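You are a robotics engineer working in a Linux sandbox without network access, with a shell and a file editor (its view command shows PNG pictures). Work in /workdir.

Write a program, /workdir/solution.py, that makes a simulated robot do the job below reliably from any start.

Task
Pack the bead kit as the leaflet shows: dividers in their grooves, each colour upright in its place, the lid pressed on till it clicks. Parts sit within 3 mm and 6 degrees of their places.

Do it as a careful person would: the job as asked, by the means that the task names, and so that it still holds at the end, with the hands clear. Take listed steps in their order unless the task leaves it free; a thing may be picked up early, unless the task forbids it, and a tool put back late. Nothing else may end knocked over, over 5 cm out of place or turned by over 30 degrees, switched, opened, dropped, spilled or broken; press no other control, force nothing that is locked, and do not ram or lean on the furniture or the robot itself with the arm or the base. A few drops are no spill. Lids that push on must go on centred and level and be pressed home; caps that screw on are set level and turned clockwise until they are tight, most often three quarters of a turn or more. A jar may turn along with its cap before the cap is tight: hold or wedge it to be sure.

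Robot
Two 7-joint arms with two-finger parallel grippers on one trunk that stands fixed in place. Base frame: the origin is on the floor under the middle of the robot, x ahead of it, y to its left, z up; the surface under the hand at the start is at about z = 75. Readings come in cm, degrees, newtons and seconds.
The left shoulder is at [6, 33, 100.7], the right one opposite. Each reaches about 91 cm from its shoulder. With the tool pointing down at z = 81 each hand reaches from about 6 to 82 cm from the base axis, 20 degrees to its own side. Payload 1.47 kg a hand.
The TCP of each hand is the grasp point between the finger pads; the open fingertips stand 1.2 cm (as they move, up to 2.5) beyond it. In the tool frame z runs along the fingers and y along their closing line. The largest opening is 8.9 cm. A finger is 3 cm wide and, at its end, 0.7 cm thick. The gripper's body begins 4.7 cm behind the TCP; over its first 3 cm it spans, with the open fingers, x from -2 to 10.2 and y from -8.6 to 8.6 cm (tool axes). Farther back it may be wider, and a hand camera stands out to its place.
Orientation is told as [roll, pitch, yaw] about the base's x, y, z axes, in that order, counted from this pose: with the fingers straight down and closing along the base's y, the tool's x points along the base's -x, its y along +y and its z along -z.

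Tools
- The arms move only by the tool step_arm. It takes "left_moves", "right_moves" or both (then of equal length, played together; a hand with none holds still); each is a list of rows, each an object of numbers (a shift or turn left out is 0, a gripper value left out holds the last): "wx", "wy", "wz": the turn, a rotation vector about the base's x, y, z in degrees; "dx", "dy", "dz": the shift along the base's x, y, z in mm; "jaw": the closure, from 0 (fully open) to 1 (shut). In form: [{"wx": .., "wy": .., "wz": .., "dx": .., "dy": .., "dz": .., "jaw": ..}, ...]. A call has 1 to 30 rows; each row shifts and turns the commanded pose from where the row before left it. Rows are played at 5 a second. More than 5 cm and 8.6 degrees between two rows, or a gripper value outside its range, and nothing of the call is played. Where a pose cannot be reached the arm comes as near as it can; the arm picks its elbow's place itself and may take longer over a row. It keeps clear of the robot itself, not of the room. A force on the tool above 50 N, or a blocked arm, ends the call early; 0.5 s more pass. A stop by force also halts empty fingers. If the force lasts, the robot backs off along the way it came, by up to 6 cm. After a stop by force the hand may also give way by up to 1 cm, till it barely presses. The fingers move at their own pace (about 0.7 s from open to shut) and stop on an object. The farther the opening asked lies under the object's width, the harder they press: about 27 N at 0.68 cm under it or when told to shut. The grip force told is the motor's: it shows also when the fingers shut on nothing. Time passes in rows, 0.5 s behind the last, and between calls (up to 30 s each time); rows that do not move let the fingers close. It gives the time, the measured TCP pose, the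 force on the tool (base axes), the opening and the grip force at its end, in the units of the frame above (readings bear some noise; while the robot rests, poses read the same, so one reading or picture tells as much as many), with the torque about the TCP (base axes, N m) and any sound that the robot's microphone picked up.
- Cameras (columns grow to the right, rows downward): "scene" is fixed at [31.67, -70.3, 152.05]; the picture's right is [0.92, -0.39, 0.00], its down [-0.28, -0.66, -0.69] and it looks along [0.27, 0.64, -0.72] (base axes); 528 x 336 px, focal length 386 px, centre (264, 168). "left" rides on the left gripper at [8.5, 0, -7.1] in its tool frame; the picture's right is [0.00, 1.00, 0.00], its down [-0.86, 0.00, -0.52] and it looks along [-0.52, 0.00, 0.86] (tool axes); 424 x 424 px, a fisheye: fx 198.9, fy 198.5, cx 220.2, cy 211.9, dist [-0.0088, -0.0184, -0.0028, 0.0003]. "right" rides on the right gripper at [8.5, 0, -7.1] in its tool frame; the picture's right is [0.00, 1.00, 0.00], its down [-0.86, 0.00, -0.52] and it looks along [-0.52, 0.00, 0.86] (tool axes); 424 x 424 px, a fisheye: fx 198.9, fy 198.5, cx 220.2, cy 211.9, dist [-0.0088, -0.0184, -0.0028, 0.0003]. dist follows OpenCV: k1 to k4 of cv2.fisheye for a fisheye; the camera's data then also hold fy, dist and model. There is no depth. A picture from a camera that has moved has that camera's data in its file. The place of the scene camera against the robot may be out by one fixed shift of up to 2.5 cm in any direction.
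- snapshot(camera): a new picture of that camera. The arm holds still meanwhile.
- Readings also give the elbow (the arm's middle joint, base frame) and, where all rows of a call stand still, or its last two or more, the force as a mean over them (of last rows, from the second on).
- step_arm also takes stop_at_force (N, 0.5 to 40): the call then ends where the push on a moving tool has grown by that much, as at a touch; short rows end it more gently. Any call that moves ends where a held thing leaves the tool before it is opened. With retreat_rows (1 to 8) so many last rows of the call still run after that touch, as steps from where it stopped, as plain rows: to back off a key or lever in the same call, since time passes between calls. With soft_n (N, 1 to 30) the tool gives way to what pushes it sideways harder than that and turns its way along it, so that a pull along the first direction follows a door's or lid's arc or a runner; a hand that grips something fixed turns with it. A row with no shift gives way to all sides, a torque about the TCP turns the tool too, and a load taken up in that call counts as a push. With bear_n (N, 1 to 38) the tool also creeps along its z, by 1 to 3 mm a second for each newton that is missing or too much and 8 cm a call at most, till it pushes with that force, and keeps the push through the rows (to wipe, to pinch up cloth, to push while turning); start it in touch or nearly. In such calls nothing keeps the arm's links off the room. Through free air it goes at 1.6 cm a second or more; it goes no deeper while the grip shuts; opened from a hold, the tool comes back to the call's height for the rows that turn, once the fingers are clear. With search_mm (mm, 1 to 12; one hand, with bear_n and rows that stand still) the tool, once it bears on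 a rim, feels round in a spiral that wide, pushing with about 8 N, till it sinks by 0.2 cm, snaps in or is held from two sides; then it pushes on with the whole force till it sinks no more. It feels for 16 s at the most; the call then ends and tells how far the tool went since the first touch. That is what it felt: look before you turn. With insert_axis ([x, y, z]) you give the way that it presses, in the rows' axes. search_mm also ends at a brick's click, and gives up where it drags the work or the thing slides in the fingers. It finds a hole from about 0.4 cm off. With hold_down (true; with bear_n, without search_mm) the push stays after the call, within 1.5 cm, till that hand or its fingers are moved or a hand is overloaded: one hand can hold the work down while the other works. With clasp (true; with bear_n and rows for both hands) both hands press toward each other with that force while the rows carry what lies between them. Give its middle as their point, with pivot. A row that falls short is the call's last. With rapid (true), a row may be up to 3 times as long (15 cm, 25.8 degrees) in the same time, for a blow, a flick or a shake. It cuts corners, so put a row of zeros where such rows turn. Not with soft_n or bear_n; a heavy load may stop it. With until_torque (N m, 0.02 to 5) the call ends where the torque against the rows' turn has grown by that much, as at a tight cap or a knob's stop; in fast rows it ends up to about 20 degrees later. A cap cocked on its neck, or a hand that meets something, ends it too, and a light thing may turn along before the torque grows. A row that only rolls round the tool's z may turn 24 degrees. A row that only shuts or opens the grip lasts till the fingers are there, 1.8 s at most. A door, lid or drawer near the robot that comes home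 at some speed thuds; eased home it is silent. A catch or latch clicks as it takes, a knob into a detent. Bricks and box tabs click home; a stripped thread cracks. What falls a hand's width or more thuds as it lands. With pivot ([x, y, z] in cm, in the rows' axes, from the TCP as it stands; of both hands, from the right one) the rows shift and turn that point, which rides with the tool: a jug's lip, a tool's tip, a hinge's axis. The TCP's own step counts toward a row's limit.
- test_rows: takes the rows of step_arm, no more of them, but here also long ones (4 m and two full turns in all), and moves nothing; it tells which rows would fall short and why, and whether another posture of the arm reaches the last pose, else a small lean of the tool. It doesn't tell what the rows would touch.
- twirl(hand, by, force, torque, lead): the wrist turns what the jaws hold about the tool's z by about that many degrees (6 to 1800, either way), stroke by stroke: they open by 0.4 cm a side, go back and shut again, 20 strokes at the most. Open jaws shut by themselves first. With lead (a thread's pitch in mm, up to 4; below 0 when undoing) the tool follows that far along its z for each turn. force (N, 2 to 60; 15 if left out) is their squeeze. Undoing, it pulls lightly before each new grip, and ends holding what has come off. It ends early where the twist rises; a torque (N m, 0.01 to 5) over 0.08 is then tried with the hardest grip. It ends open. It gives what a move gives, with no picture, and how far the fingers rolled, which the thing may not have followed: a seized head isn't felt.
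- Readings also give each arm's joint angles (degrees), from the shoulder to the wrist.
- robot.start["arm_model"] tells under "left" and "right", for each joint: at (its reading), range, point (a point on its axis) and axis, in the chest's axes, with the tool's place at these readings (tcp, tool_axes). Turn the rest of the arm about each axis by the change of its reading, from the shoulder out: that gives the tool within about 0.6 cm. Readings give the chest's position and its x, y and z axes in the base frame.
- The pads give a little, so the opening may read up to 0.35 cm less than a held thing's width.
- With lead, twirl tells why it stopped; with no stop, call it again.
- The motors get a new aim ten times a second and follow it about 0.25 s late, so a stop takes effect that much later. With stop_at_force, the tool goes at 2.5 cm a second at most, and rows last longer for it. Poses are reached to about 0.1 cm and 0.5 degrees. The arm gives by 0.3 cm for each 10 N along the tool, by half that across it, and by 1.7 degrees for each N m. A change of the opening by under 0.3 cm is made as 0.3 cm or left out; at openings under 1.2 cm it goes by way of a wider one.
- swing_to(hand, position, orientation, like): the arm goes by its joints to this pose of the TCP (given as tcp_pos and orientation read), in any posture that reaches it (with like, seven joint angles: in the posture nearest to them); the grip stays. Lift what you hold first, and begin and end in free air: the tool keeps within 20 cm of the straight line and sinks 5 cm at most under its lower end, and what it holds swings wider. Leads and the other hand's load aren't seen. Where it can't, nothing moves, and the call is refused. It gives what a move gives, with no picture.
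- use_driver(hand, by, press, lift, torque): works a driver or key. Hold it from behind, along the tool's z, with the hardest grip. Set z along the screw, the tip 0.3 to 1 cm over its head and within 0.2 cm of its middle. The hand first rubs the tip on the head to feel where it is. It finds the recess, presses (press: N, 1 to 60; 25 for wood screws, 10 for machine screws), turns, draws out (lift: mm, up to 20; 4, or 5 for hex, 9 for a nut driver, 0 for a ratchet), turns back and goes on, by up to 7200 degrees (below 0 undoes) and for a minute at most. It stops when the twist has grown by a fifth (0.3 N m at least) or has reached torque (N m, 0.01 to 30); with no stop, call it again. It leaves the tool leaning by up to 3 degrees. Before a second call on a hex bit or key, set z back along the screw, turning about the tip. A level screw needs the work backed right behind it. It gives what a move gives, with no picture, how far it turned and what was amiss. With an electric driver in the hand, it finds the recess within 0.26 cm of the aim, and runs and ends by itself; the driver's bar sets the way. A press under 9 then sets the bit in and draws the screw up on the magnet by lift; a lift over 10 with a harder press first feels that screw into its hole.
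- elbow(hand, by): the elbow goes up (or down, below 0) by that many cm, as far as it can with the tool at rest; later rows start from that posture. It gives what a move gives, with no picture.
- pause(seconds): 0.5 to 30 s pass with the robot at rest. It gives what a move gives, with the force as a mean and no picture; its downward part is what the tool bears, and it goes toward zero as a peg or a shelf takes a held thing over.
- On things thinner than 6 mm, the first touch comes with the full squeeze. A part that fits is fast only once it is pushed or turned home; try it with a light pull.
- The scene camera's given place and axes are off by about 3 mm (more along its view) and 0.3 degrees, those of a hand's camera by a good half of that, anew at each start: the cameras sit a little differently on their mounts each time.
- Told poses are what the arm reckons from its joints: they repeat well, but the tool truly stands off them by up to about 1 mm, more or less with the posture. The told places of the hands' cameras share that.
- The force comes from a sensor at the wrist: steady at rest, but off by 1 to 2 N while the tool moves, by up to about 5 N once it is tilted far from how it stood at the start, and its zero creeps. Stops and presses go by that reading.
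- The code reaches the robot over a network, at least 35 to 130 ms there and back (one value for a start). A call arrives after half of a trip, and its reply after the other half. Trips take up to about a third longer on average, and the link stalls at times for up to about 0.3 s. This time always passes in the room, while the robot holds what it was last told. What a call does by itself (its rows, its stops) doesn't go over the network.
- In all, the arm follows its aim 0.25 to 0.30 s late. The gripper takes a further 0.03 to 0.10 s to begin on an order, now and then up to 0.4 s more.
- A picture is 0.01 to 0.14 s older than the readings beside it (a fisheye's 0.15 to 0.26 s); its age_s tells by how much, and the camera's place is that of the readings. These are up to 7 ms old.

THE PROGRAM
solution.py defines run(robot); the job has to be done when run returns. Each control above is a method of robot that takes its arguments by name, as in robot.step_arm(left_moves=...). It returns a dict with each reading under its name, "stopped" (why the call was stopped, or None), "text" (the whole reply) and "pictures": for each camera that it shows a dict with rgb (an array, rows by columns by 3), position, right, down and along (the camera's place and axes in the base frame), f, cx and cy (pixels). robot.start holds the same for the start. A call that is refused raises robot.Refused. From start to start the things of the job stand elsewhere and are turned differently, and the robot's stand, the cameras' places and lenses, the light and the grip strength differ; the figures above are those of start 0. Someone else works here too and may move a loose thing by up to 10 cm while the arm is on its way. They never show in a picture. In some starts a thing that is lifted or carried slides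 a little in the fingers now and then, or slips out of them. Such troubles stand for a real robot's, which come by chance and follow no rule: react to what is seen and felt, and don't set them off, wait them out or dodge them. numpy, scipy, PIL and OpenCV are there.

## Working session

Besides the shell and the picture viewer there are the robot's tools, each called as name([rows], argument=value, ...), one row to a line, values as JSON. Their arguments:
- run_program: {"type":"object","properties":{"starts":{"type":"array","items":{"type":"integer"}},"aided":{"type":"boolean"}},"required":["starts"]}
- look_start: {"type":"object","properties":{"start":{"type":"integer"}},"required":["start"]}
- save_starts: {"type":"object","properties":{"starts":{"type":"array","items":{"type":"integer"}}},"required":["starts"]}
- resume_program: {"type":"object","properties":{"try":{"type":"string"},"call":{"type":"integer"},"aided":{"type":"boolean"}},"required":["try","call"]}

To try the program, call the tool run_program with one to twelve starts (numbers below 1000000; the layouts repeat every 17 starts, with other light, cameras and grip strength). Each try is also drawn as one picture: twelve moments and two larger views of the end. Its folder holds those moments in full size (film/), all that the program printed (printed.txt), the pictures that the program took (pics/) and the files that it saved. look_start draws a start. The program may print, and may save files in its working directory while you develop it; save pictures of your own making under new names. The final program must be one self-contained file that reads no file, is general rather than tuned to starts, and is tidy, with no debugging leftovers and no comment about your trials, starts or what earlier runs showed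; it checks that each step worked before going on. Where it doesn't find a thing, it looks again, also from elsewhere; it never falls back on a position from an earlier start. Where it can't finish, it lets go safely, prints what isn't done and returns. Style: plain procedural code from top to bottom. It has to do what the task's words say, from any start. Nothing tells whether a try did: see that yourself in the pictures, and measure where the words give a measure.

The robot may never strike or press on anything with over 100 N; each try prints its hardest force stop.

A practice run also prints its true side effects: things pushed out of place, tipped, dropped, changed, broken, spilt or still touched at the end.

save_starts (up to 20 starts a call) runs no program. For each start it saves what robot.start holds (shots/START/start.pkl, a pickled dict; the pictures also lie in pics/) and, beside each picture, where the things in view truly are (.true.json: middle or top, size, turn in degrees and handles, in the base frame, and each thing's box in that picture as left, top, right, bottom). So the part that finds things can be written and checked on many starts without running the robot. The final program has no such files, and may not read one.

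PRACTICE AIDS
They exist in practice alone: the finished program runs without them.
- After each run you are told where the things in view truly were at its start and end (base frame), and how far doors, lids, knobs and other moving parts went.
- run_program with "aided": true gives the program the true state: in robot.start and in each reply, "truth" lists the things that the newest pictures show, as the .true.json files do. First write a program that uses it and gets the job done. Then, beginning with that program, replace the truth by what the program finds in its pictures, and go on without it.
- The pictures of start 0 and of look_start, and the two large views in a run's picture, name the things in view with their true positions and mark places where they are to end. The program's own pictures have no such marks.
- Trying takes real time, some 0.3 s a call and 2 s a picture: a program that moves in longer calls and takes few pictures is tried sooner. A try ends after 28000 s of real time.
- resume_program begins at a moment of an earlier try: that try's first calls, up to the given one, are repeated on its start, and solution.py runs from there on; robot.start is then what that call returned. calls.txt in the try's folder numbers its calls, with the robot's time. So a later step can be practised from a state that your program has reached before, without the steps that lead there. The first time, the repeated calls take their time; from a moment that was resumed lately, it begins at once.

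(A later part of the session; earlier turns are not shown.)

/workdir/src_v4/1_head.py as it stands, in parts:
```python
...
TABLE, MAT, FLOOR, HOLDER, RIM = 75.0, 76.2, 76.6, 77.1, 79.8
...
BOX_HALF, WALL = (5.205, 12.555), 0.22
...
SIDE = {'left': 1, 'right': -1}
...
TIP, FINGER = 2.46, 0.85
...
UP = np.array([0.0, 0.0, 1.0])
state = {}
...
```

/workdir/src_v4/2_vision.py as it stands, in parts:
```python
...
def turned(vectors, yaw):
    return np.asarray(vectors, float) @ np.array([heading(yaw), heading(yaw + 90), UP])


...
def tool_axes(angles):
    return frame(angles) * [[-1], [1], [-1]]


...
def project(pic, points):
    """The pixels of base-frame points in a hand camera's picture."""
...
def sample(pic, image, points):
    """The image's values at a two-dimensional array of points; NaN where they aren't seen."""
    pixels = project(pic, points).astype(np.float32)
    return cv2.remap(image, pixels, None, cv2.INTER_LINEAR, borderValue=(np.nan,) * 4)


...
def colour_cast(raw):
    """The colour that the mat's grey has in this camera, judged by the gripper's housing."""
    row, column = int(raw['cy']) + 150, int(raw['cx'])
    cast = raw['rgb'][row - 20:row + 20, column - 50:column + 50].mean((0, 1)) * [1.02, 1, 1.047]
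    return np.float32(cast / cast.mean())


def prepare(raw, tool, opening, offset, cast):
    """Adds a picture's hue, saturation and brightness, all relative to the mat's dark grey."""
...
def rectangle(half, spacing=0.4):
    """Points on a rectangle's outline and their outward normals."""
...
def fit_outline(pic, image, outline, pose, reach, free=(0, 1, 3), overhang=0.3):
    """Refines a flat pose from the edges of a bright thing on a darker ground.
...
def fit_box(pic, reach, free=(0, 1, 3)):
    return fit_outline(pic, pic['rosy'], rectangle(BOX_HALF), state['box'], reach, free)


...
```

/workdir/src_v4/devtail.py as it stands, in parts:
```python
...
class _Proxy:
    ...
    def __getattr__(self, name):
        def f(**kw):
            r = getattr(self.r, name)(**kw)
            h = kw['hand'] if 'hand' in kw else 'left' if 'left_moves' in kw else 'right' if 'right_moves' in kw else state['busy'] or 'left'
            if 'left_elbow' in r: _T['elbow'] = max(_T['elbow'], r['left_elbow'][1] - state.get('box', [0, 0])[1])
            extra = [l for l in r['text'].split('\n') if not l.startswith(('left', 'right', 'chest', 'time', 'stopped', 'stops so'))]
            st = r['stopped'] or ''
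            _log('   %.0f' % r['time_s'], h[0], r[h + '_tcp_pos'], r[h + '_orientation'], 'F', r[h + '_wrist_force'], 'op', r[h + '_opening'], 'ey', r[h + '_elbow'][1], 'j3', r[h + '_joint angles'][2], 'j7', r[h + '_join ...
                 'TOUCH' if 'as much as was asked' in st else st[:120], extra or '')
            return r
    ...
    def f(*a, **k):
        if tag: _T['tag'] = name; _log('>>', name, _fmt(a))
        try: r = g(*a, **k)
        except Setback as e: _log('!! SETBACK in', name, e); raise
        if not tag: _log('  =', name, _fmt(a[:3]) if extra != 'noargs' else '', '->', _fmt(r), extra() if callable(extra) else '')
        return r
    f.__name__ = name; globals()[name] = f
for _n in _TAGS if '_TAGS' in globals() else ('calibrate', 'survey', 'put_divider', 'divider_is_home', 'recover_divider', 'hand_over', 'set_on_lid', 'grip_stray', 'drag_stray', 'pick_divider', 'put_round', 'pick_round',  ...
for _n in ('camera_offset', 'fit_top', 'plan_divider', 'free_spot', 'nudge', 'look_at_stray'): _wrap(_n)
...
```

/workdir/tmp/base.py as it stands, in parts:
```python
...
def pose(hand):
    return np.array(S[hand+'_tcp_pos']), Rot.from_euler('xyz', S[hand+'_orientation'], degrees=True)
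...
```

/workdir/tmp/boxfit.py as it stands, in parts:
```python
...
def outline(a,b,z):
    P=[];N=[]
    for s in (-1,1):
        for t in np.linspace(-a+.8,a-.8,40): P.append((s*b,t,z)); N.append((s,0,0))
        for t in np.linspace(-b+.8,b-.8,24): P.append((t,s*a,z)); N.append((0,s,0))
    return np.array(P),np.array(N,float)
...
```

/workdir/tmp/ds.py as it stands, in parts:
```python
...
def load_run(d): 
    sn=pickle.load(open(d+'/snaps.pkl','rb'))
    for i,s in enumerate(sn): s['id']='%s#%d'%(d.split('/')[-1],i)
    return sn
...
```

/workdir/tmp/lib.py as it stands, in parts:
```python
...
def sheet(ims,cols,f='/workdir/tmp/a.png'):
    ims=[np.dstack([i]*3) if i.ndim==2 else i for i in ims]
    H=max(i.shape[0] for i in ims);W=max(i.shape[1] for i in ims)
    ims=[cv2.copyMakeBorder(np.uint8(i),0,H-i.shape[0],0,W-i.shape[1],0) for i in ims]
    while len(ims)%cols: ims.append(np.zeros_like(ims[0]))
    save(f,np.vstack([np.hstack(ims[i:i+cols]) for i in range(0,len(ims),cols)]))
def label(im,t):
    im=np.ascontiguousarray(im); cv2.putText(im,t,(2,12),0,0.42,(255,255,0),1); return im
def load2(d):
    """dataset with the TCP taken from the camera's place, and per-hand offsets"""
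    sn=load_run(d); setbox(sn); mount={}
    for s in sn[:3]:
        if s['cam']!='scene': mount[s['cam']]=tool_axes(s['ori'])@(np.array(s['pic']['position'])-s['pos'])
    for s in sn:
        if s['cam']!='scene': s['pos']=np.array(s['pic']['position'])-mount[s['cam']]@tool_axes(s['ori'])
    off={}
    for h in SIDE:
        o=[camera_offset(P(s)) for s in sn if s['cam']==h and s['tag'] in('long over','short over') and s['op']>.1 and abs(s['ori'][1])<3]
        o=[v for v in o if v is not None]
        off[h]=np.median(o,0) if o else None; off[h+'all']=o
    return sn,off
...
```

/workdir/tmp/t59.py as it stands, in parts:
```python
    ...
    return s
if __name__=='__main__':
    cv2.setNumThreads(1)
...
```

```bash
cd /workdir; sed -i "s/if 'left_elbow' in r: _T/if 'left_elbow' in r and 'box' in state: _T/" src/devtail.py; cat > tmp/t60.py <<'EOF'
from lib import *
from scipy.optimize import least_squares
np.set_printoptions(suppress=True, linewidth=200, precision=2)
def edges(pic,image,outline,pose,width,overhang):
    arms, normals = turned(outline[0], pose[3]), turned(outline[1], pose[3])
    points = pose[:3] + arms
    view = points - pic['position']
    pixels = project(pic, points + 0.1 * normals) - project(pic, points)
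    density = np.maximum(10 * np.linalg.norm(pixels, axis=1), 1)
    steps = np.arange(-width - 2, width + 2.1, 0.125)
    across = steps[:, None] * (normals / density[:, None])[:, None]
    profile = sample(pic, image, points[:, None] + across)
    seen = np.isfinite(profile).all(1) & ((view * normals).sum(1) > -overhang)
    fall = -gaussian_filter1d(np.nan_to_num(profile), 6, order=1)[:, 16:-16]
    found = seen & (fall.max(1) > 0.01)
    shift = steps[16:-16][fall.argmax(1)]
    px=project(pic,points+normals*(shift/density)[:,None])
    t=project(pic,points+0.1*np.cross(UP,normals))-project(pic,points); t/=np.linalg.norm(t,axis=1,keepdims=True)
    n=t[:,::-1]*[1,-1]
    return outline[0][found],px[found],n[found]
def corrected(pic,th):
    p=dict(pic); ax=np.array([pic['right'],pic['down'],pic['along']])
    p['position']=pic['pos0']+th[:3]@ax
    p['axes']=Rotation.from_rotvec(np.radians(th[3:6])).as_matrix()@ax
    p['f']=pic['f0']*(1+th[6]/100); p['fy']=pic['fy0']*(1+th[6]/100)
    p['cx']=pic['cx0']+th[7]; p['cy']=pic['cy0']+th[8]; p['dist']=pic['dist0']+[th[9]/100,0,0,0]
    return p
TP,TN=[],[]
for side in (1, -1):
    for t in np.linspace(0, 1, 6):
        TP += [(-1.37, side * (0.22 + 0.25 * t), 0), (-1.5, side * 0.62, 0.15 + 0.6 * t)]
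        TN += [(-1, 0, 0), (0, side, 0)]
TIPS=np.array([TP,TN],float)
def load(d,hand):
    sn=load_run(d); X,Y,_=[t for s in sn for t in s['truth'] if 'long' in t['name']][0]['centre']
    state['box']=np.array([X-9.5,Y,RIM,0]); cast=colour_cast([s for s in sn if s['cam']==hand][0]['pic'])
    ss=[s for s in sn if s['cam']==hand and s['tag'] in('calibrate','multi','survey')][1:]
    pics=[]
    for s in ss:
        tool=np.r_[s['pos'],s['ori']]; tool[:3]=s['pic']['position']-s['mount']@tool_axes(tool[3:])
        p=prepare(s['pic'],tool,s['op'],np.zeros(3),cast)
        p.update(pos0=np.array(s['pic']['position']),f0=p['f'],fy0=p['fy'],cx0=p['cx'],cy0=p['cy'],dist0=np.array(p['dist'])); pics.append(p)
    return pics,np.r_[ss[0]['off'],np.zeros(7)],state['box'].copy()
def bundle(pics,th,box,free,prior=np.array([.3,.3,.3,.5,.5,.5,1,2,2,1]),tipw=2,tips=True):
    th=th.copy(); box=box.copy()
    for width in (10,5,3):
        obs=[edges(corrected(p,th),p['rosy'],rectangle(BOX_HALF),box,width,0.3) for p in pics]
        p=pics[0]; told=np.r_[p['tool'][:3]+TIP*tool_axes(p['tool'][3:])[2],p['tool'][5]]
        tip=edges(corrected(p,th),p['dark'],TIPS,told,min(width,6),99)
        def res(x,split=False):
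            t=th.copy(); t[free]=x[3:]; b=np.array([x[0],x[1],RIM,x[2]])
            r=[((project(corrected(p,t),b[:3]+turned(o[0],b[3]))-o[1])*o[2]).sum(1) for p,o in zip(pics,obs)]
            r.append(tipw*tips*((project(corrected(pics[0],t),told[:3]+turned(tip[0],told[3]))-tip[1])*tip[2]).sum(1))
            r.append(t/prior)
            return r if split else np.concatenate(r)
        s=least_squares(res,np.r_[box[[0,1,3]],th[free]],loss='soft_l1',f_scale=0.7,x_scale=0.1)
        th[free]=s.x[3:]; box[[0,1,3]]=s.x[:3]
    return th,box,np.array([np.median(abs(r)) if len(r) else 0 for r in res(s.x,True)[:-1]])
def perview(pics,th,box):
    state['box']=box; out=[]
    for p in pics:
        b,q=fit_box(corrected(p,th),10); out.append(np.r_[(b-box)[[0,1,3]],q])
    return np.array(out)
if __name__=='__main__':
  for d in sorted(glob.glob('/workdir/runs/038_start*')):
    for hand in SIDE:
        pics,th0,box=load(d,hand); print(d[-7:],hand,len(pics))
        pv=perview(pics,th0,box); print('   old  ',th0[:3],'err mean',pv[:,:3].mean(0),'std',pv[:,:3].std(0),'minq %.2f'%pv[:,3].min())
        for free in ([0,1,2,3,4,5],[0,1,2,3,4,5,6],list(range(10))):
            th,b,r=bundle(pics,th0,box,free); pv=perview(pics,th,box)
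            print('  ',len(free),th[free],'box',(b-box)[[0,1,3]],'res %.2f tip %.2f'%(np.mean(r[:-1]),r[-1]/2),'std',pv[:,:3].std(0),'minq %.2f'%pv[:,3].min())
EOF
cd tmp; time python t60.py
```

```text
start25 left 12
   old   [0.23 0.31 0.03] err mean [ 0.01 -0.04  0.09] std [0.04 0.03 0.08] minq 1.00
   6 [ 0.24  0.32  0.06  0.06  0.02 -0.12] box [ 0.02 -0.03 -0.05] res 0.13 tip 0.38 std [0.02 0.01 0.06] minq 1.00
   7 [ 0.24  0.31 -0.02  0.09  0.02 -0.11  0.36] box [ 0.02 -0.03 -0.04] res 0.13 tip 0.38 std [0.02 0.01 0.06] minq 1.00
   10 [ 0.24  0.3  -0.04 -0.13 -0.14 -0.12  0.48  0.56 -0.81 -0.04] box [ 0.02 -0.03 -0.04] res 0.13 tip 0.25 std [0.02 0.01 0.07] minq 1.00
start25 right 11
   old   [ 0.1   0.11 -0.47] err mean [-0.09 -0.01  0.13] std [0.23 0.1  0.11] minq 1.00
   6 [ 0.05  0.19 -0.36  0.31 -0.02 -0.04] box [-0.01 -0.06  0.04] res 0.20 tip 2.18 std [0.04 0.02 0.09] minq 1.00
   7 [ 0.05  0.17 -0.51  0.37 -0.02 -0.04  0.63] box [-0.01 -0.06  0.04] res 0.18 tip 2.12 std [0.04 0.02 0.08] minq 1.00
   10 [ 0.06  0.09 -0.6  -0.54 -0.39 -0.01  1.16  1.29 -3.77 -0.16] box [-0.01 -0.06  0.09] res 0.19 tip 1.39 std [0.04 0.02 0.19] minq 1.00
start28 left 12
   old   [ 0.03  0.21 -0.22] err mean [-0.06  0.02 -0.16] std [0.03 0.06 0.09] minq 1.00
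   6 [ 0.03  0.19 -0.2   0.04  0.15  0.04] box [-0.06  0.01 -0.14] res 0.14 tip 0.13 std [0.02 0.02 0.09] minq 1.00
   7 [ 0.04  0.18 -0.29  0.08  0.16  0.04  0.42] box [-0.06  0.01 -0.14] res 0.12 tip 0.13 std [0.02 0.01 0.09] minq 1.00
   10 [ 0.04  0.19 -0.28  0.11 -0.21  0.05  0.27  1.27  0.19  0.17] box [-0.06  0.01 -0.12] res 0.12 tip 0.13 std [0.02 0.01 0.08] minq 1.00
start28 right 5
   old   [ 0.15  0.33 -0.27] err mean [-0.04 -0.07 -0.34] std [0.05 0.06 0.1 ] minq 1.00
   6 [ 0.17  0.35 -0.28 -0.16  0.16  0.13] box [-0.08 -0.11 -0.15] res 0.12 tip 0.13 std [0.02 0.02 0.1 ] minq 1.00
   7 [ 0.17  0.35 -0.28 -0.16  0.17  0.12 -0.01] box [-0.08 -0.11 -0.15] res 0.12 tip 0.13 std [0.02 0.02 0.1 ] minq 1.00
   10 [ 0.18  0.35 -0.28  0.14 -0.07  0.1   0.02  0.84  1.   -0.16] box [-0.08 -0.11 -0.19] res 0.12 tip 0.12 std [0.02 0.02 0.09] minq 1.00
start38 left 12
   old   [ 0.    0.16 -0.04] err mean [-0.26  0.06 -0.19] std [0.07 0.05 0.14] minq 1.00
   6 [0.02 0.12 0.02 0.28 0.02 0.2 ] box [-0.22  0.08  0.08] res 0.18 tip 0.12 std [0.02 0.02 0.14] minq 1.00
   7 [ 0.02  0.1  -0.09  0.32  0.02  0.2   0.5 ] box [-0.22  0.08  0.09] res 0.18 tip 0.12 std [0.02 0.01 0.12] minq 1.00
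   10 [ 0.02  0.09 -0.16  0.01 -0.12  0.2   1.03  0.46 -1.23 -0.45] box [-0.22  0.08  0.08] res 0.18 tip 0.06 std [0.02 0.01 0.15] minq 1.00
start38 right 12
   old   [-0.01  0.28 -0.18] err mean [-0.06 -0.14 -0.17] std [0.09 0.05 0.09] minq 1.00
   6 [-0.04  0.19 -0.24  0.01 -0.03 -0.  ] box [-0.07 -0.13 -0.2 ] res 0.24 tip 1.07 std [0.04 0.02 0.09] minq 1.00
   7 [-0.04  0.18 -0.34  0.05 -0.03 -0.01  0.44] box [-0.07 -0.13 -0.2 ] res 0.24 tip 1.07 std [0.04 0.02 0.08] minq 1.00
   10 [-0.04  0.19 -0.33  0.35 -0.41 -0.    0.48  1.31  1.1  -0.19] box [-0.07 -0.13 -0.19] res 0.23 tip 0.93 std [0.04 0.02 0.08] minq 1.00
start57 left 12
   old   [-0.14 -0.03 -0.42] err mean [-0.08 -0.05 -0.37] std [0.03 0.03 0.08] minq 1.00
   6 [-0.18 -0.02 -0.42 -0.08 -0.14  0.24] box [-0.08 -0.05 -0.07] res 0.16 tip 0.15 std [0.02 0.02 0.1 ] minq 1.00
   7 [-0.18 -0.03 -0.51 -0.04 -0.14  0.24  0.37] box [-0.08 -0.05 -0.06] res 0.15 tip 0.14 std [0.02 0.01 0.09] minq 1.00
   10 [-0.18 -0.03 -0.49  0.02 -0.26  0.24  0.28  0.44  0.24  0.06] box [-0.08 -0.05 -0.06] res 0.15 tip 0.13 std [0.02 0.01 0.09] minq 1.00
start57 right 12
   old   [ 0.29  0.14 -0.24] err mean [-0.13 -0.03  0.05] std [0.05 0.09 0.08] minq 1.00
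   6 [ 0.25  0.14 -0.22 -0.05  0.17 -0.12] box [-0.14 -0.07 -0.14] res 0.19 tip 0.44 std [0.02 0.02 0.1 ] minq 1.00
   7 [ 0.25  0.13 -0.31 -0.02  0.16 -0.12  0.39] box [-0.14 -0.07 -0.14] res 0.17 tip 0.50 std [0.02 0.02 0.09] minq 1.00
   10 [ 0.27  0.13 -0.32  0.14 -0.31 -0.12  0.51  1.71  0.48 -0.21] box [-0.14 -0.06 -0.13] res 0.15 tip 0.39 std [0.03 0.02 0.07] minq 1.00
start58 left 12
   old   [0.24 0.09 0.21] err mean [ 0.03 -0.   -0.75] std [0.06 0.07 0.17] minq 1.00
   6 [ 0.1   0.15  0.2  -0.27 -0.56  0.52] box [-0.    0.01 -0.14] res 0.20 tip 0.14 std [0.03 0.02 0.11] minq 1.00
   7 [ 0.1   0.14  0.11 -0.24 -0.55  0.51  0.38] box [-0.01  0.01 -0.15] res 0.19 tip 0.24 std [0.03 0.02 0.11] minq 1.00
   10 [ 0.1   0.13  0.09 -0.17 -0.5   0.51  0.61 -0.18  0.12 -0.29] box [-0.    0.01 -0.15] res 0.21 tip 0.24 std [0.03 0.02 0.11] minq 1.00
start58 right 12
   old   [-0.01  0.07 -0.19] err mean [-0.07 -0.12  0.08] std [0.04 0.03 0.13] minq 1.00
   6 [-0.05  0.05 -0.17  0.1  -0.06 -0.26] box [-0.05 -0.12 -0.26] res 0.18 tip 0.23 std [0.03 0.02 0.08] minq 1.00
   7 [-0.05  0.03 -0.26  0.14 -0.06 -0.27  0.4 ] box [-0.05 -0.12 -0.27] res 0.17 tip 0.26 std [0.03 0.02 0.08] minq 1.00
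   10 [-0.05  0.03 -0.28  0.18 -0.33 -0.25  0.57  0.91  0.07 -0.19] box [-0.05 -0.12 -0.25] res 0.18 tip 0.26 std [0.03 0.02 0.08] minq 1.00
start62 left 12
   old   [-0.08 -0.06 -0.55] err mean [-0.23 -0.03  0.08] std [0.17 0.08 0.15] minq 1.00
   6 [-0.11 -0.05 -0.46  0.31 -0.14 -0.08] box [-0.15  0.01  0.  ] res 0.26 tip 0.75 std [0.06 0.02 0.15] minq 1.00
   7 [-0.11 -0.06 -0.62  0.36 -0.13 -0.08  0.65] box [-0.15  0.01 -0.01] res 0.24 tip 1.12 std [0.06 0.03 0.13] minq 1.00
   10 [-0.11 -0.1  -0.62 -0.79 -0.26 -0.09  0.55  0.46 -4.09  0.47] box [-0.15  0.01 -0.01] res 0.21 tip 0.57 std [0.06 0.02 0.18] minq 1.00
start62 right 5
   old   [0.08 0.13 0.1 ] err mean [ 0.02  0.   -0.91] std [0.07 0.15 0.22] minq 1.00
   6 [0.12 0.11 0.12 0.1  0.36 0.51] box [ 0.   -0.09 -0.11] res 0.15 tip 0.13 std [0.02 0.02 0.15] minq 1.00
   7 [0.12 0.09 0.01 0.14 0.34 0.52 0.41] box [ 0.   -0.09 -0.11] res 0.16 tip 0.14 std [0.02 0.01 0.14] minq 1.00
   10 [ 0.12  0.09 -0.02  0.47  0.18  0.5   0.65  0.59  1.02 -0.35] box [ 0.   -0.09 -0.12] res 0.15 tip 0.13 std [0.02 0.02 0.12] minq 1.00
start68 left 5
   old   [ 0.17 -0.03 -0.23] err mean [-0.08 -0.04  0.39] std [0.15 0.02 0.15] minq 1.00
   6 [ 0.15 -0.13 -0.17  0.62 -0.03 -0.11] box [ 0.05 -0.04  0.17] res 0.21 tip 0.36 std [0.05 0.02 0.14] minq 1.00
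   7 [ 0.17 -0.17 -0.42  0.71  0.01 -0.1   0.99] box [ 0.06 -0.04  0.16] res 0.20 tip 0.26 std [0.05 0.02 0.17] minq 1.00
   10 [ 0.17 -0.18 -0.45 -0.21 -0.44 -0.15  1.18  1.6  -3.2   0.17] box [ 0.06 -0.04  0.11] res 0.18 tip 0.14 std [0.04 0.02 0.13] minq 1.00
start68 right 12
   old   [ 0.03  0.07 -0.09] err mean [ 0.06 -0.01 -0.06] std [0.09 0.09 0.09] minq 1.00
   6 [-0.04  0.11 -0.06  0.05  0.08 -0.03] box [ 0.07 -0.06 -0.12] res 0.15 tip 0.88 std [0.02 0.02 0.1 ] minq 1.00
   7 [-0.04  0.11 -0.15  0.07  0.06 -0.02  0.38] box [ 0.07 -0.06 -0.12] res 0.14 tip 0.94 std [0.02 0.02 0.09] minq 1.00
   10 [-0.03  0.09 -0.18 -0.08 -0.35 -0.01  0.68  1.5  -0.67 -0.3 ] box [ 0.07 -0.06 -0.1 ] res 0.15 tip 0.76 std [0.02 0.01 0.1 ] minq 1.00
real	0m19.007s
user	0m28.180s
sys	0m0.217s
```

```bash
cd /workdir/tmp; cat > t61.py <<'EOF'
from t60 import *
ims=[]
for d in sorted(glob.glob('/workdir/runs/038_start*')):
    for hand in SIDE:
        pics,th0,box=load(d,hand)
        if len(pics)<10: continue
        th1,b1,r=bundle(pics,th0,box,[0,1,2,3,4,5,6],tips=False)
        p=corrected(pics[0],th1); told=np.r_[p['tool'][:3]+TIP*tool_axes(p['tool'][3:])[2],p['tool'][5]]
        t,q=fit_outline(p,p['dark'],TIPS,told,8,(0,1),99)
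        print(d[-7:],hand,th1[:7],'box',(b1-box)[[0,1,3]],'res %.2f'%np.mean(r[:-1]),'tip off',(t-told)[:2],'%.2f'%q)
        px=project(p,told[:3]+turned(TIPS[0],told[3])); c=px.mean(0).astype(int)
        im=cv2.resize(np.clip(p['rgb'][c[1]-20:c[1]+20,c[0]-25:c[0]+25]*1.5,0,255).astype(np.uint8),None,fx=5,fy=5,interpolation=cv2.INTER_CUBIC)
        for u in (px-c+[25,20]+0.5)*5: cv2.circle(im,tuple(int(v) for v in u),1,(0,255,0),-1)
        ims.append(label(im,d[-2:]+hand))
sheet(ims,4)
EOF
python t61.py
```

```text
start25 left [ 0.23  0.36 -0.01 -0.04  0.01 -0.12  0.34] box [ 0.02 -0.03 -0.04] res 0.12 tip off [ 0.06 -0.  ] 1.00
start25 right [-0.02  0.3  -0.48  0.07 -0.19  0.04  0.63] box [-0.02 -0.06  0.17] res 0.14 tip off [ 0.24 -0.08] 1.00
start28 left [-0.02  0.17 -0.27  0.11  0.03  0.09  0.33] box [-0.05  0.01 -0.05] res 0.13 tip off [-0.02 -0.05] 1.00
start38 left [ 0.05  0.13 -0.09  0.26  0.09  0.17  0.5 ] box [-0.23  0.08  0.03] res 0.15 tip off [0.02 0.03] 1.00
start38 right [-0.12  0.09 -0.35  0.26 -0.2   0.06  0.43] box [-0.09 -0.13 -0.09] res 0.22 tip off [-0.15 -0.07] 1.00
start57 left [-0.17 -0.06 -0.49  0.03 -0.12  0.23  0.29] box [-0.08 -0.05 -0.07] res 0.14 tip off [-0.03  0.  ] 1.00
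start57 right [ 0.16  0.08 -0.32  0.1  -0.05 -0.03  0.41] box [-0.15 -0.07  0.01] res 0.14 tip off [-0.04 -0.12] 1.00
start58 left [ 0.07  0.17  0.13 -0.32 -0.61  0.55  0.34] box [ 0.    0.01 -0.1 ] res 0.18 tip off [ 0.03 -0.04] 1.00
start58 right [-0.13 -0.01 -0.26  0.23 -0.24 -0.18  0.41] box [-0.06 -0.12 -0.14] res 0.16 tip off [-0.04 -0.08] 1.00
start62 left [-0.14  0.03 -0.61  0.13 -0.21 -0.04  0.67] box [-0.15  0.01  0.04] res 0.24 tip off [ 0.15 -0.02] 1.00
start68 right [-0.11  0.17 -0.16 -0.08 -0.09  0.04  0.46] box [ 0.07 -0.06 -0.01] res 0.11 tip off [ 0.1  -0.12] 1.00
```

View /workdir/tmp/a.png

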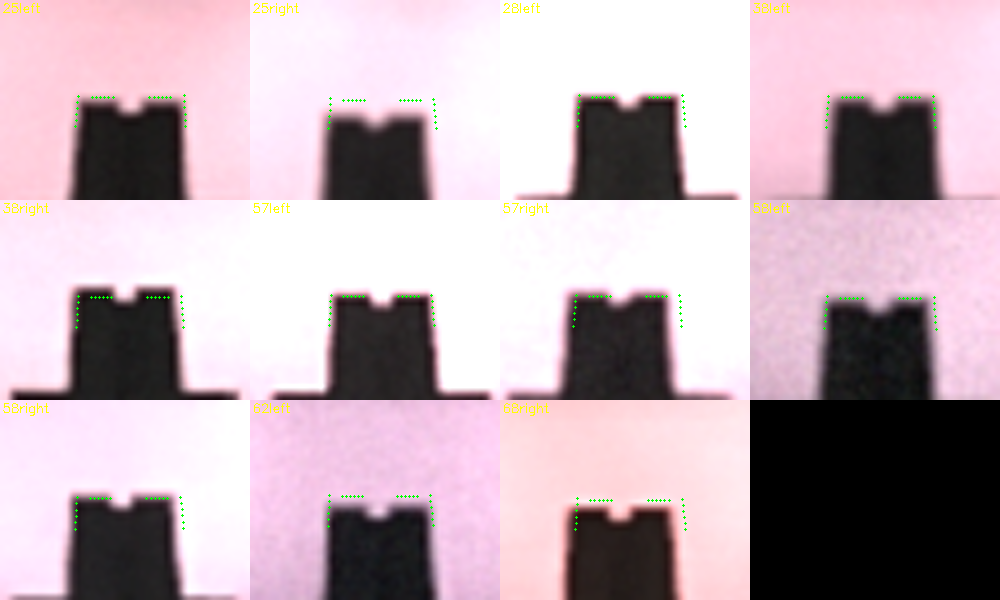

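```bash
cd /workdir/tmp; cat > t62.py <<'EOF'
import t60
from t60 import *
def corr(pic,th):
    p=corrected(pic,th[:10]); R=Rotation.from_rotvec(np.radians([th[11],th[12],0])).as_matrix()
    p['position']=p['tool'][:3]+R@(p['position']-p['tool'][:3])+[0,0,th[10]]; p['axes']=p['axes']@R.T
    return p
def bundle2(pics,th,box,free,prior=np.array([.5,.5,.5,1,1,1,2,8,8,3,1,1,1]),tipw=2):
    th=th.copy(); box=box.copy()
    for width in (10,5,3):
        obs=[edges(corr(p,th),p['rosy'],rectangle(BOX_HALF),box,width,0.3) for p in pics]
        p=pics[0]; told=np.r_[p['tool'][:3]+TIP*tool_axes(p['tool'][3:])[2],p['tool'][5]]
        tip=edges(corrected(p,th),p['dark'],TIPS,told,min(width,6),99)
        def res(x,split=False):
            t=th.copy(); t[free]=x[3:]; b=np.array([x[0],x[1],RIM,x[2]])
            r=[((project(corr(p,t),b[:3]+turned(o[0],b[3]))-o[1])*o[2]).sum(1) for p,o in zip(pics,obs)]
            r.append(tipw*((project(corrected(pics[0],t),told[:3]+turned(tip[0],told[3]))-tip[1])*tip[2]).sum(1))
            r.append(t/prior)
            return r if split else np.concatenate(r)
        s=least_squares(res,np.r_[box[[0,1,3]],th[free]],loss='soft_l1',f_scale=0.7,x_scale=0.1)
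        th[free]=s.x[3:]; box[[0,1,3]]=s.x[:3]
    return th,box,np.array([np.median(abs(r)) if len(r) else 0 for r in res(s.x,True)[:-1]]),s.cost
if __name__=='__main__':
  for d,hand in (('25','right'),('62','left'),('68','right'),('38','right'),('57','right'),('28','left')):
    pics,th0,box=load('/workdir/runs/038_start'+d,hand); print(d,hand); th0=np.r_[th0,0,0,0]
    for extra in ([],[10],[7,8],[11,12],[10,11,12],[7,8,9,10,11,12]):
        free=list(range(7))+extra
        th,b,r,c=bundle2(pics,th0,box,free)
        print('  ',th[:7],extra,th[extra],'res %.2f tip %.2f cost %.0f'%(np.mean(r[:-1]),r[-1]/2,c))
EOF
python t62.py; cd ..; for s in 62 68 58; do echo $s; grep -A14 ">> divider_is_home" runs/037_start$s/log.txt | grep TOUCH | awk '{printf "%s %s  ", $2, $5}'; echo; done
```

```text
25 right
   [ 0.05  0.17 -0.52  0.38 -0.02 -0.05  0.69] [] [] res 0.18 tip 2.12 cost 74
   [ 0.05  0.11 -0.24  0.17 -0.02 -0.05  0.6 ] [10] [0.28] res 0.15 tip 0.01 cost 34
   [ 0.06  0.07 -0.61 -0.85 -0.53  0.    1.15] [7, 8] [ 1.77 -4.91] res 0.19 tip 1.19 cost 65
   [ 0.05  0.15 -0.55  0.42 -0.04  0.08  0.79] [11, 12] [ 0.14 -0.05] res 0.20 tip 2.05 cost 72
   [ 0.05  0.1  -0.28  0.19 -0.03  0.06  0.71] [10, 11, 12] [ 0.27  0.11 -0.07] res 0.15 tip 0.13 cost 33
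   [ 0.05  0.09 -0.34  0.02 -0.57  0.09  1.08] [7, 8, 9, 10, 11, 12] [ 1.81 -0.78 -0.33  0.26  0.12 -0.08] res 0.13 tip 0.13 cost 29
62 left
   [-0.11 -0.07 -0.63  0.36 -0.13 -0.08  0.69] [] [] res 0.24 tip 1.12 cost 81
   [-0.11 -0.02 -0.34 -0.08 -0.15 -0.05  0.63] [10] [0.27] res 0.12 tip 0.10 cost 25
   [-0.11 -0.12 -0.69 -0.7  -0.36 -0.08  1.04] [7, 8] [ 0.77 -3.99] res 0.20 tip 0.57 cost 73
   [-0.12 -0.04 -0.66  0.3  -0.14 -0.27  0.84] [11, 12] [-0.24 -0.21] res 0.21 tip 1.37 cost 68
   [-0.11 -0.02 -0.37 -0.06 -0.14 -0.19  0.72] [10, 11, 12] [ 0.26 -0.16 -0.12] res 0.12 tip 0.06 cost 19
   [-0.11 -0.02 -0.36  0.03 -0.36 -0.18  0.63] [7, 8, 9, 10, 11, 12] [ 0.77  0.38  0.06  0.27 -0.16 -0.12] res 0.12 tip 0.06 cost 18
68 right
   [-0.04  0.11 -0.15  0.07  0.06 -0.02  0.4 ] [] [] res 0.14 tip 0.94 cost 51
   [-0.03  0.1  -0.04 -0.05  0.09 -0.04  0.34] [10] [0.1] res 0.15 tip 0.63 cost 46
   [-0.03  0.09 -0.17 -0.25 -0.4  -0.01  0.5 ] [7, 8] [ 1.67 -1.2 ] res 0.14 tip 0.74 cost 48
   [-0.04  0.09 -0.16  0.1   0.06  0.02  0.43] [11, 12] [0.06 0.05] res 0.14 tip 0.88 cost 49
   [-0.04  0.09 -0.05 -0.03  0.07 -0.    0.35] [10, 11, 12] [0.1  0.04 0.1 ] res 0.13 tip 0.56 cost 44
   [-0.02  0.09 -0.07  0.18 -0.53  0.02  0.66] [7, 8, 9, 10, 11, 12] [ 2.19  0.6  -0.43  0.11  0.07  0.07] res 0.13 tip 0.37 cost 41
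38 right
   [-0.04  0.18 -0.34  0.05 -0.03 -0.    0.47] [] [] res 0.24 tip 1.06 cost 78
   [-0.04  0.17 -0.29  0.02 -0.03 -0.01  0.45] [10] [0.05] res 0.23 tip 1.25 cost 76
   [-0.04  0.2  -0.32  0.37 -0.49 -0.    0.32] [7, 8] [1.59 1.26] res 0.25 tip 0.88 cost 76
   [-0.02  0.25 -0.36 -0.15  0.02  0.09  0.61] [11, 12] [ 0.11 -0.51] res 0.21 tip 0.67 cost 55
   [-0.02  0.26 -0.4  -0.11  0.02  0.09  0.63] [10, 11, 12] [-0.04  0.11 -0.53] res 0.22 tip 0.51 cost 54
   [-0.02  0.27 -0.37  0.54 -0.5   0.13  0.82] [7, 8, 9, 10, 11, 12] [ 1.73  2.34 -0.49 -0.01  0.13 -0.55] res 0.20 tip 0.42 cost 49
57 right
   [ 0.25  0.13 -0.31 -0.02  0.16 -0.13  0.4 ] [] [] res 0.17 tip 0.50 cost 49
   [ 0.25  0.13 -0.31 -0.02  0.16 -0.13  0.41] [10] [0.] res 0.16 tip 0.51 cost 49
   [ 0.27  0.13 -0.3   0.1  -0.44 -0.12  0.34] [7, 8] [2.16 0.42] res 0.17 tip 0.38 cost 46
   [ 0.27  0.15 -0.32 -0.07  0.2  -0.06  0.45] [11, 12] [ 0.09 -0.21] res 0.14 tip 0.32 cost 43
   [ 0.27  0.15 -0.32 -0.06  0.2  -0.06  0.45] [10, 11, 12] [-0.    0.09 -0.21] res 0.15 tip 0.32 cost 43
   [ 0.29  0.14 -0.34  0.24 -0.43 -0.05  0.71] [7, 8, 9, 10, 11, 12] [ 2.26  0.92 -0.41  0.    0.11 -0.23] res 0.15 tip 0.18 cost 38
28 left
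   [ 0.04  0.18 -0.3   0.08  0.16  0.04  0.45] [] [] res 0.12 tip 0.13 cost 23
   [ 0.04  0.17 -0.33  0.15  0.16  0.04  0.45] [10] [-0.03] res 0.13 tip 0.12 cost 22
   [ 0.04  0.18 -0.29  0.18 -0.28  0.05  0.41] [7, 8] [1.5  0.39] res 0.13 tip 0.13 cost 21
   [ 0.04  0.17 -0.3   0.09  0.17  0.02  0.44] [11, 12] [-0.03  0.04] res 0.12 tip 0.18 cost 22
   [ 0.04  0.16 -0.34  0.16  0.17  0.01  0.46] [10, 11, 12] [-0.03 -0.03  0.04] res 0.12 tip 0.12 cost 21
   [ 0.04  0.17 -0.33  0.07 -0.3   0.03  0.35] [7, 8, 9, 10, 11, 12] [ 1.62 -0.27  0.18 -0.04 -0.03  0.05] res 0.12 tip 0.10 cost 20
62
l 80.84]  l 80.83]  l 80.85]  l 80.82]  l 80.84]  l 80.83]  l 80.82]  l 80.82]  l 80.81]  l 80.82]  
68
r 81.06]  r 81.06]  r 81.05]  r 81.06]  r 81.05]  r 81.06]  r 81.05]  r 81.07]  r 81.06]  r 81.07]  
58
r 81.06]  l 81.03]  l 81.02]  l 81.04]  l 81.02]  l 81.05]  l 81.05]  l 81.03]  l 81.05]  
```

```bash
cd /workdir; grep -l "camera_offset.*None" runs/0[23]*/log.txt; cd tmp; cat > t63.py <<'EOF'
from t62 import *
SETS={'A+hi+sides':[0,1,2,3],'+far':[0,1,2,3,4],'+yaw90':[0,1,2,3,7],'A+sides':[0,2,3],'all':list(range(12))}
R={k:[] for k in SETS}
for d in sorted(glob.glob('/workdir/runs/038_start*')):
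    for hand in SIDE:
        pics,th0,box=load(d,hand)
        if len(pics)<11: continue
        th0=np.zeros(13)
        full,b,r,c=bundle2(pics,th0,box,list(range(7))+[10,11,12])
        for k,idx in SETS.items():
            t=np.zeros(13); t[10]=full[10]
            th,b2,r,c=bundle2([pics[i] for i in idx if i<len(pics)],t,box,list(range(7)))
            state['box']=b2; pv=np.array([np.r_[(lambda f:np.r_[(f[0]-b2)[[0,1,3]],f[1]])(fit_box(corr(p,th),8))] for p in pics])
            R[k].append(np.r_[np.sqrt((pv[:,:3]**2).mean(0)),abs(pv[:,:2]).max(),(b2-b)[[0,1,3]],r[-1]/2,th[6]])
for k,v in R.items(): print(k,'rms',np.sqrt(np.mean(np.square(v),0)),'max',np.max(np.abs(v),0))
EOF
python t63.py
```

```text
A+hi+sides rms [0.07 0.08 0.1  0.19 0.05 0.05 0.18 0.09 0.62] max [0.11 0.13 0.16 0.26 0.1  0.11 0.41 0.13 0.85]
+far rms [0.06 0.08 0.1  0.18 0.03 0.06 0.17 0.1  0.61] max [0.11 0.14 0.16 0.28 0.05 0.12 0.41 0.14 0.82]
+yaw90 rms [0.05 0.04 0.12 0.1  0.04 0.03 0.27 0.1  0.54] max [0.07 0.06 0.16 0.17 0.09 0.06 0.45 0.19 0.78]
A+sides rms [0.06 0.08 0.11 0.18 0.05 0.05 0.18 0.09 0.64] max [0.1  0.13 0.2  0.26 0.1  0.11 0.34 0.13 0.93]
all rms [0.03 0.02 0.1  0.07 0.05 0.03 0.08 0.38 0.46] max [0.06 0.02 0.13 0.14 0.11 0.05 0.13 0.87 0.63]
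```

```bash
cd /workdir/tmp; cat > t63.py <<'EOF'
from t62 import *
SETS={'A+hi+sides':[0,1,2,3],'A+hi+own':[0,1,2],'A+own':[0,2],'A+hi':[0,1],'A':[0]}
R={k:[] for k in SETS}
for d in sorted(glob.glob('/workdir/runs/038_start*')):
    for hand in SIDE:
        pics,th0,box=load(d,hand)
        if len(pics)<11: continue
        th0=np.zeros(13)
        full,b,r,c=bundle2(pics,th0,box,list(range(7))+[10,11,12])
        same=[p for p in pics if abs(p['tool'][5])<3]
        for k,idx in SETS.items():
            t=np.zeros(13); t[10]=full[10]
            th,b2,r,c=bundle2([pics[i] for i in idx if i<len(pics)],t,box,list(range(7)))
            state['box']=b2; pv=np.array([np.r_[(lambda f:np.r_[(f[0]-b2)[[0,1,3]],f[1]])(fit_box(corr(p,th),8))] for p in same])
            R[k].append(np.r_[np.sqrt((pv[:,:3]**2).mean(0)),abs(pv[:,:2]).max(),(b2-b)[[0,1,3]],b2[3],r[-1]/2,th[6]])
for k,v in R.items(): print(k,'rms',np.sqrt(np.mean(np.square(v),0)),'max',np.max(np.abs(v),0))
EOF
python t63.py
```

```text
A+hi+sides rms [0.02 0.02 0.08 0.06 0.05 0.05 0.18 0.14 0.09 0.62] max [0.04 0.05 0.13 0.11 0.1  0.11 0.41 0.25 0.13 0.85]
A+hi+own rms [0.02 0.03 0.09 0.07 0.03 0.05 0.17 0.16 0.08 0.84] max [0.04 0.05 0.13 0.12 0.09 0.1  0.47 0.26 0.13 1.2 ]
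A+own rms [0.03 0.03 0.1  0.07 0.03 0.04 0.15 0.16 0.08 0.88] max [0.05 0.05 0.15 0.12 0.07 0.1  0.31 0.28 0.13 1.21]
A+hi rms [0.04 0.03 0.11 0.08 0.04 0.07 0.24 0.32 0.06 1.25] max [0.06 0.04 0.23 0.14 0.09 0.13 0.55 0.57 0.13 1.68]
A rms [0.04 0.04 0.15 0.08 0.05 0.06 0.19 0.25 0.07 2.3 ] max [0.08 0.06 0.27 0.15 0.14 0.1  0.36 0.57 0.11 3.79]
```

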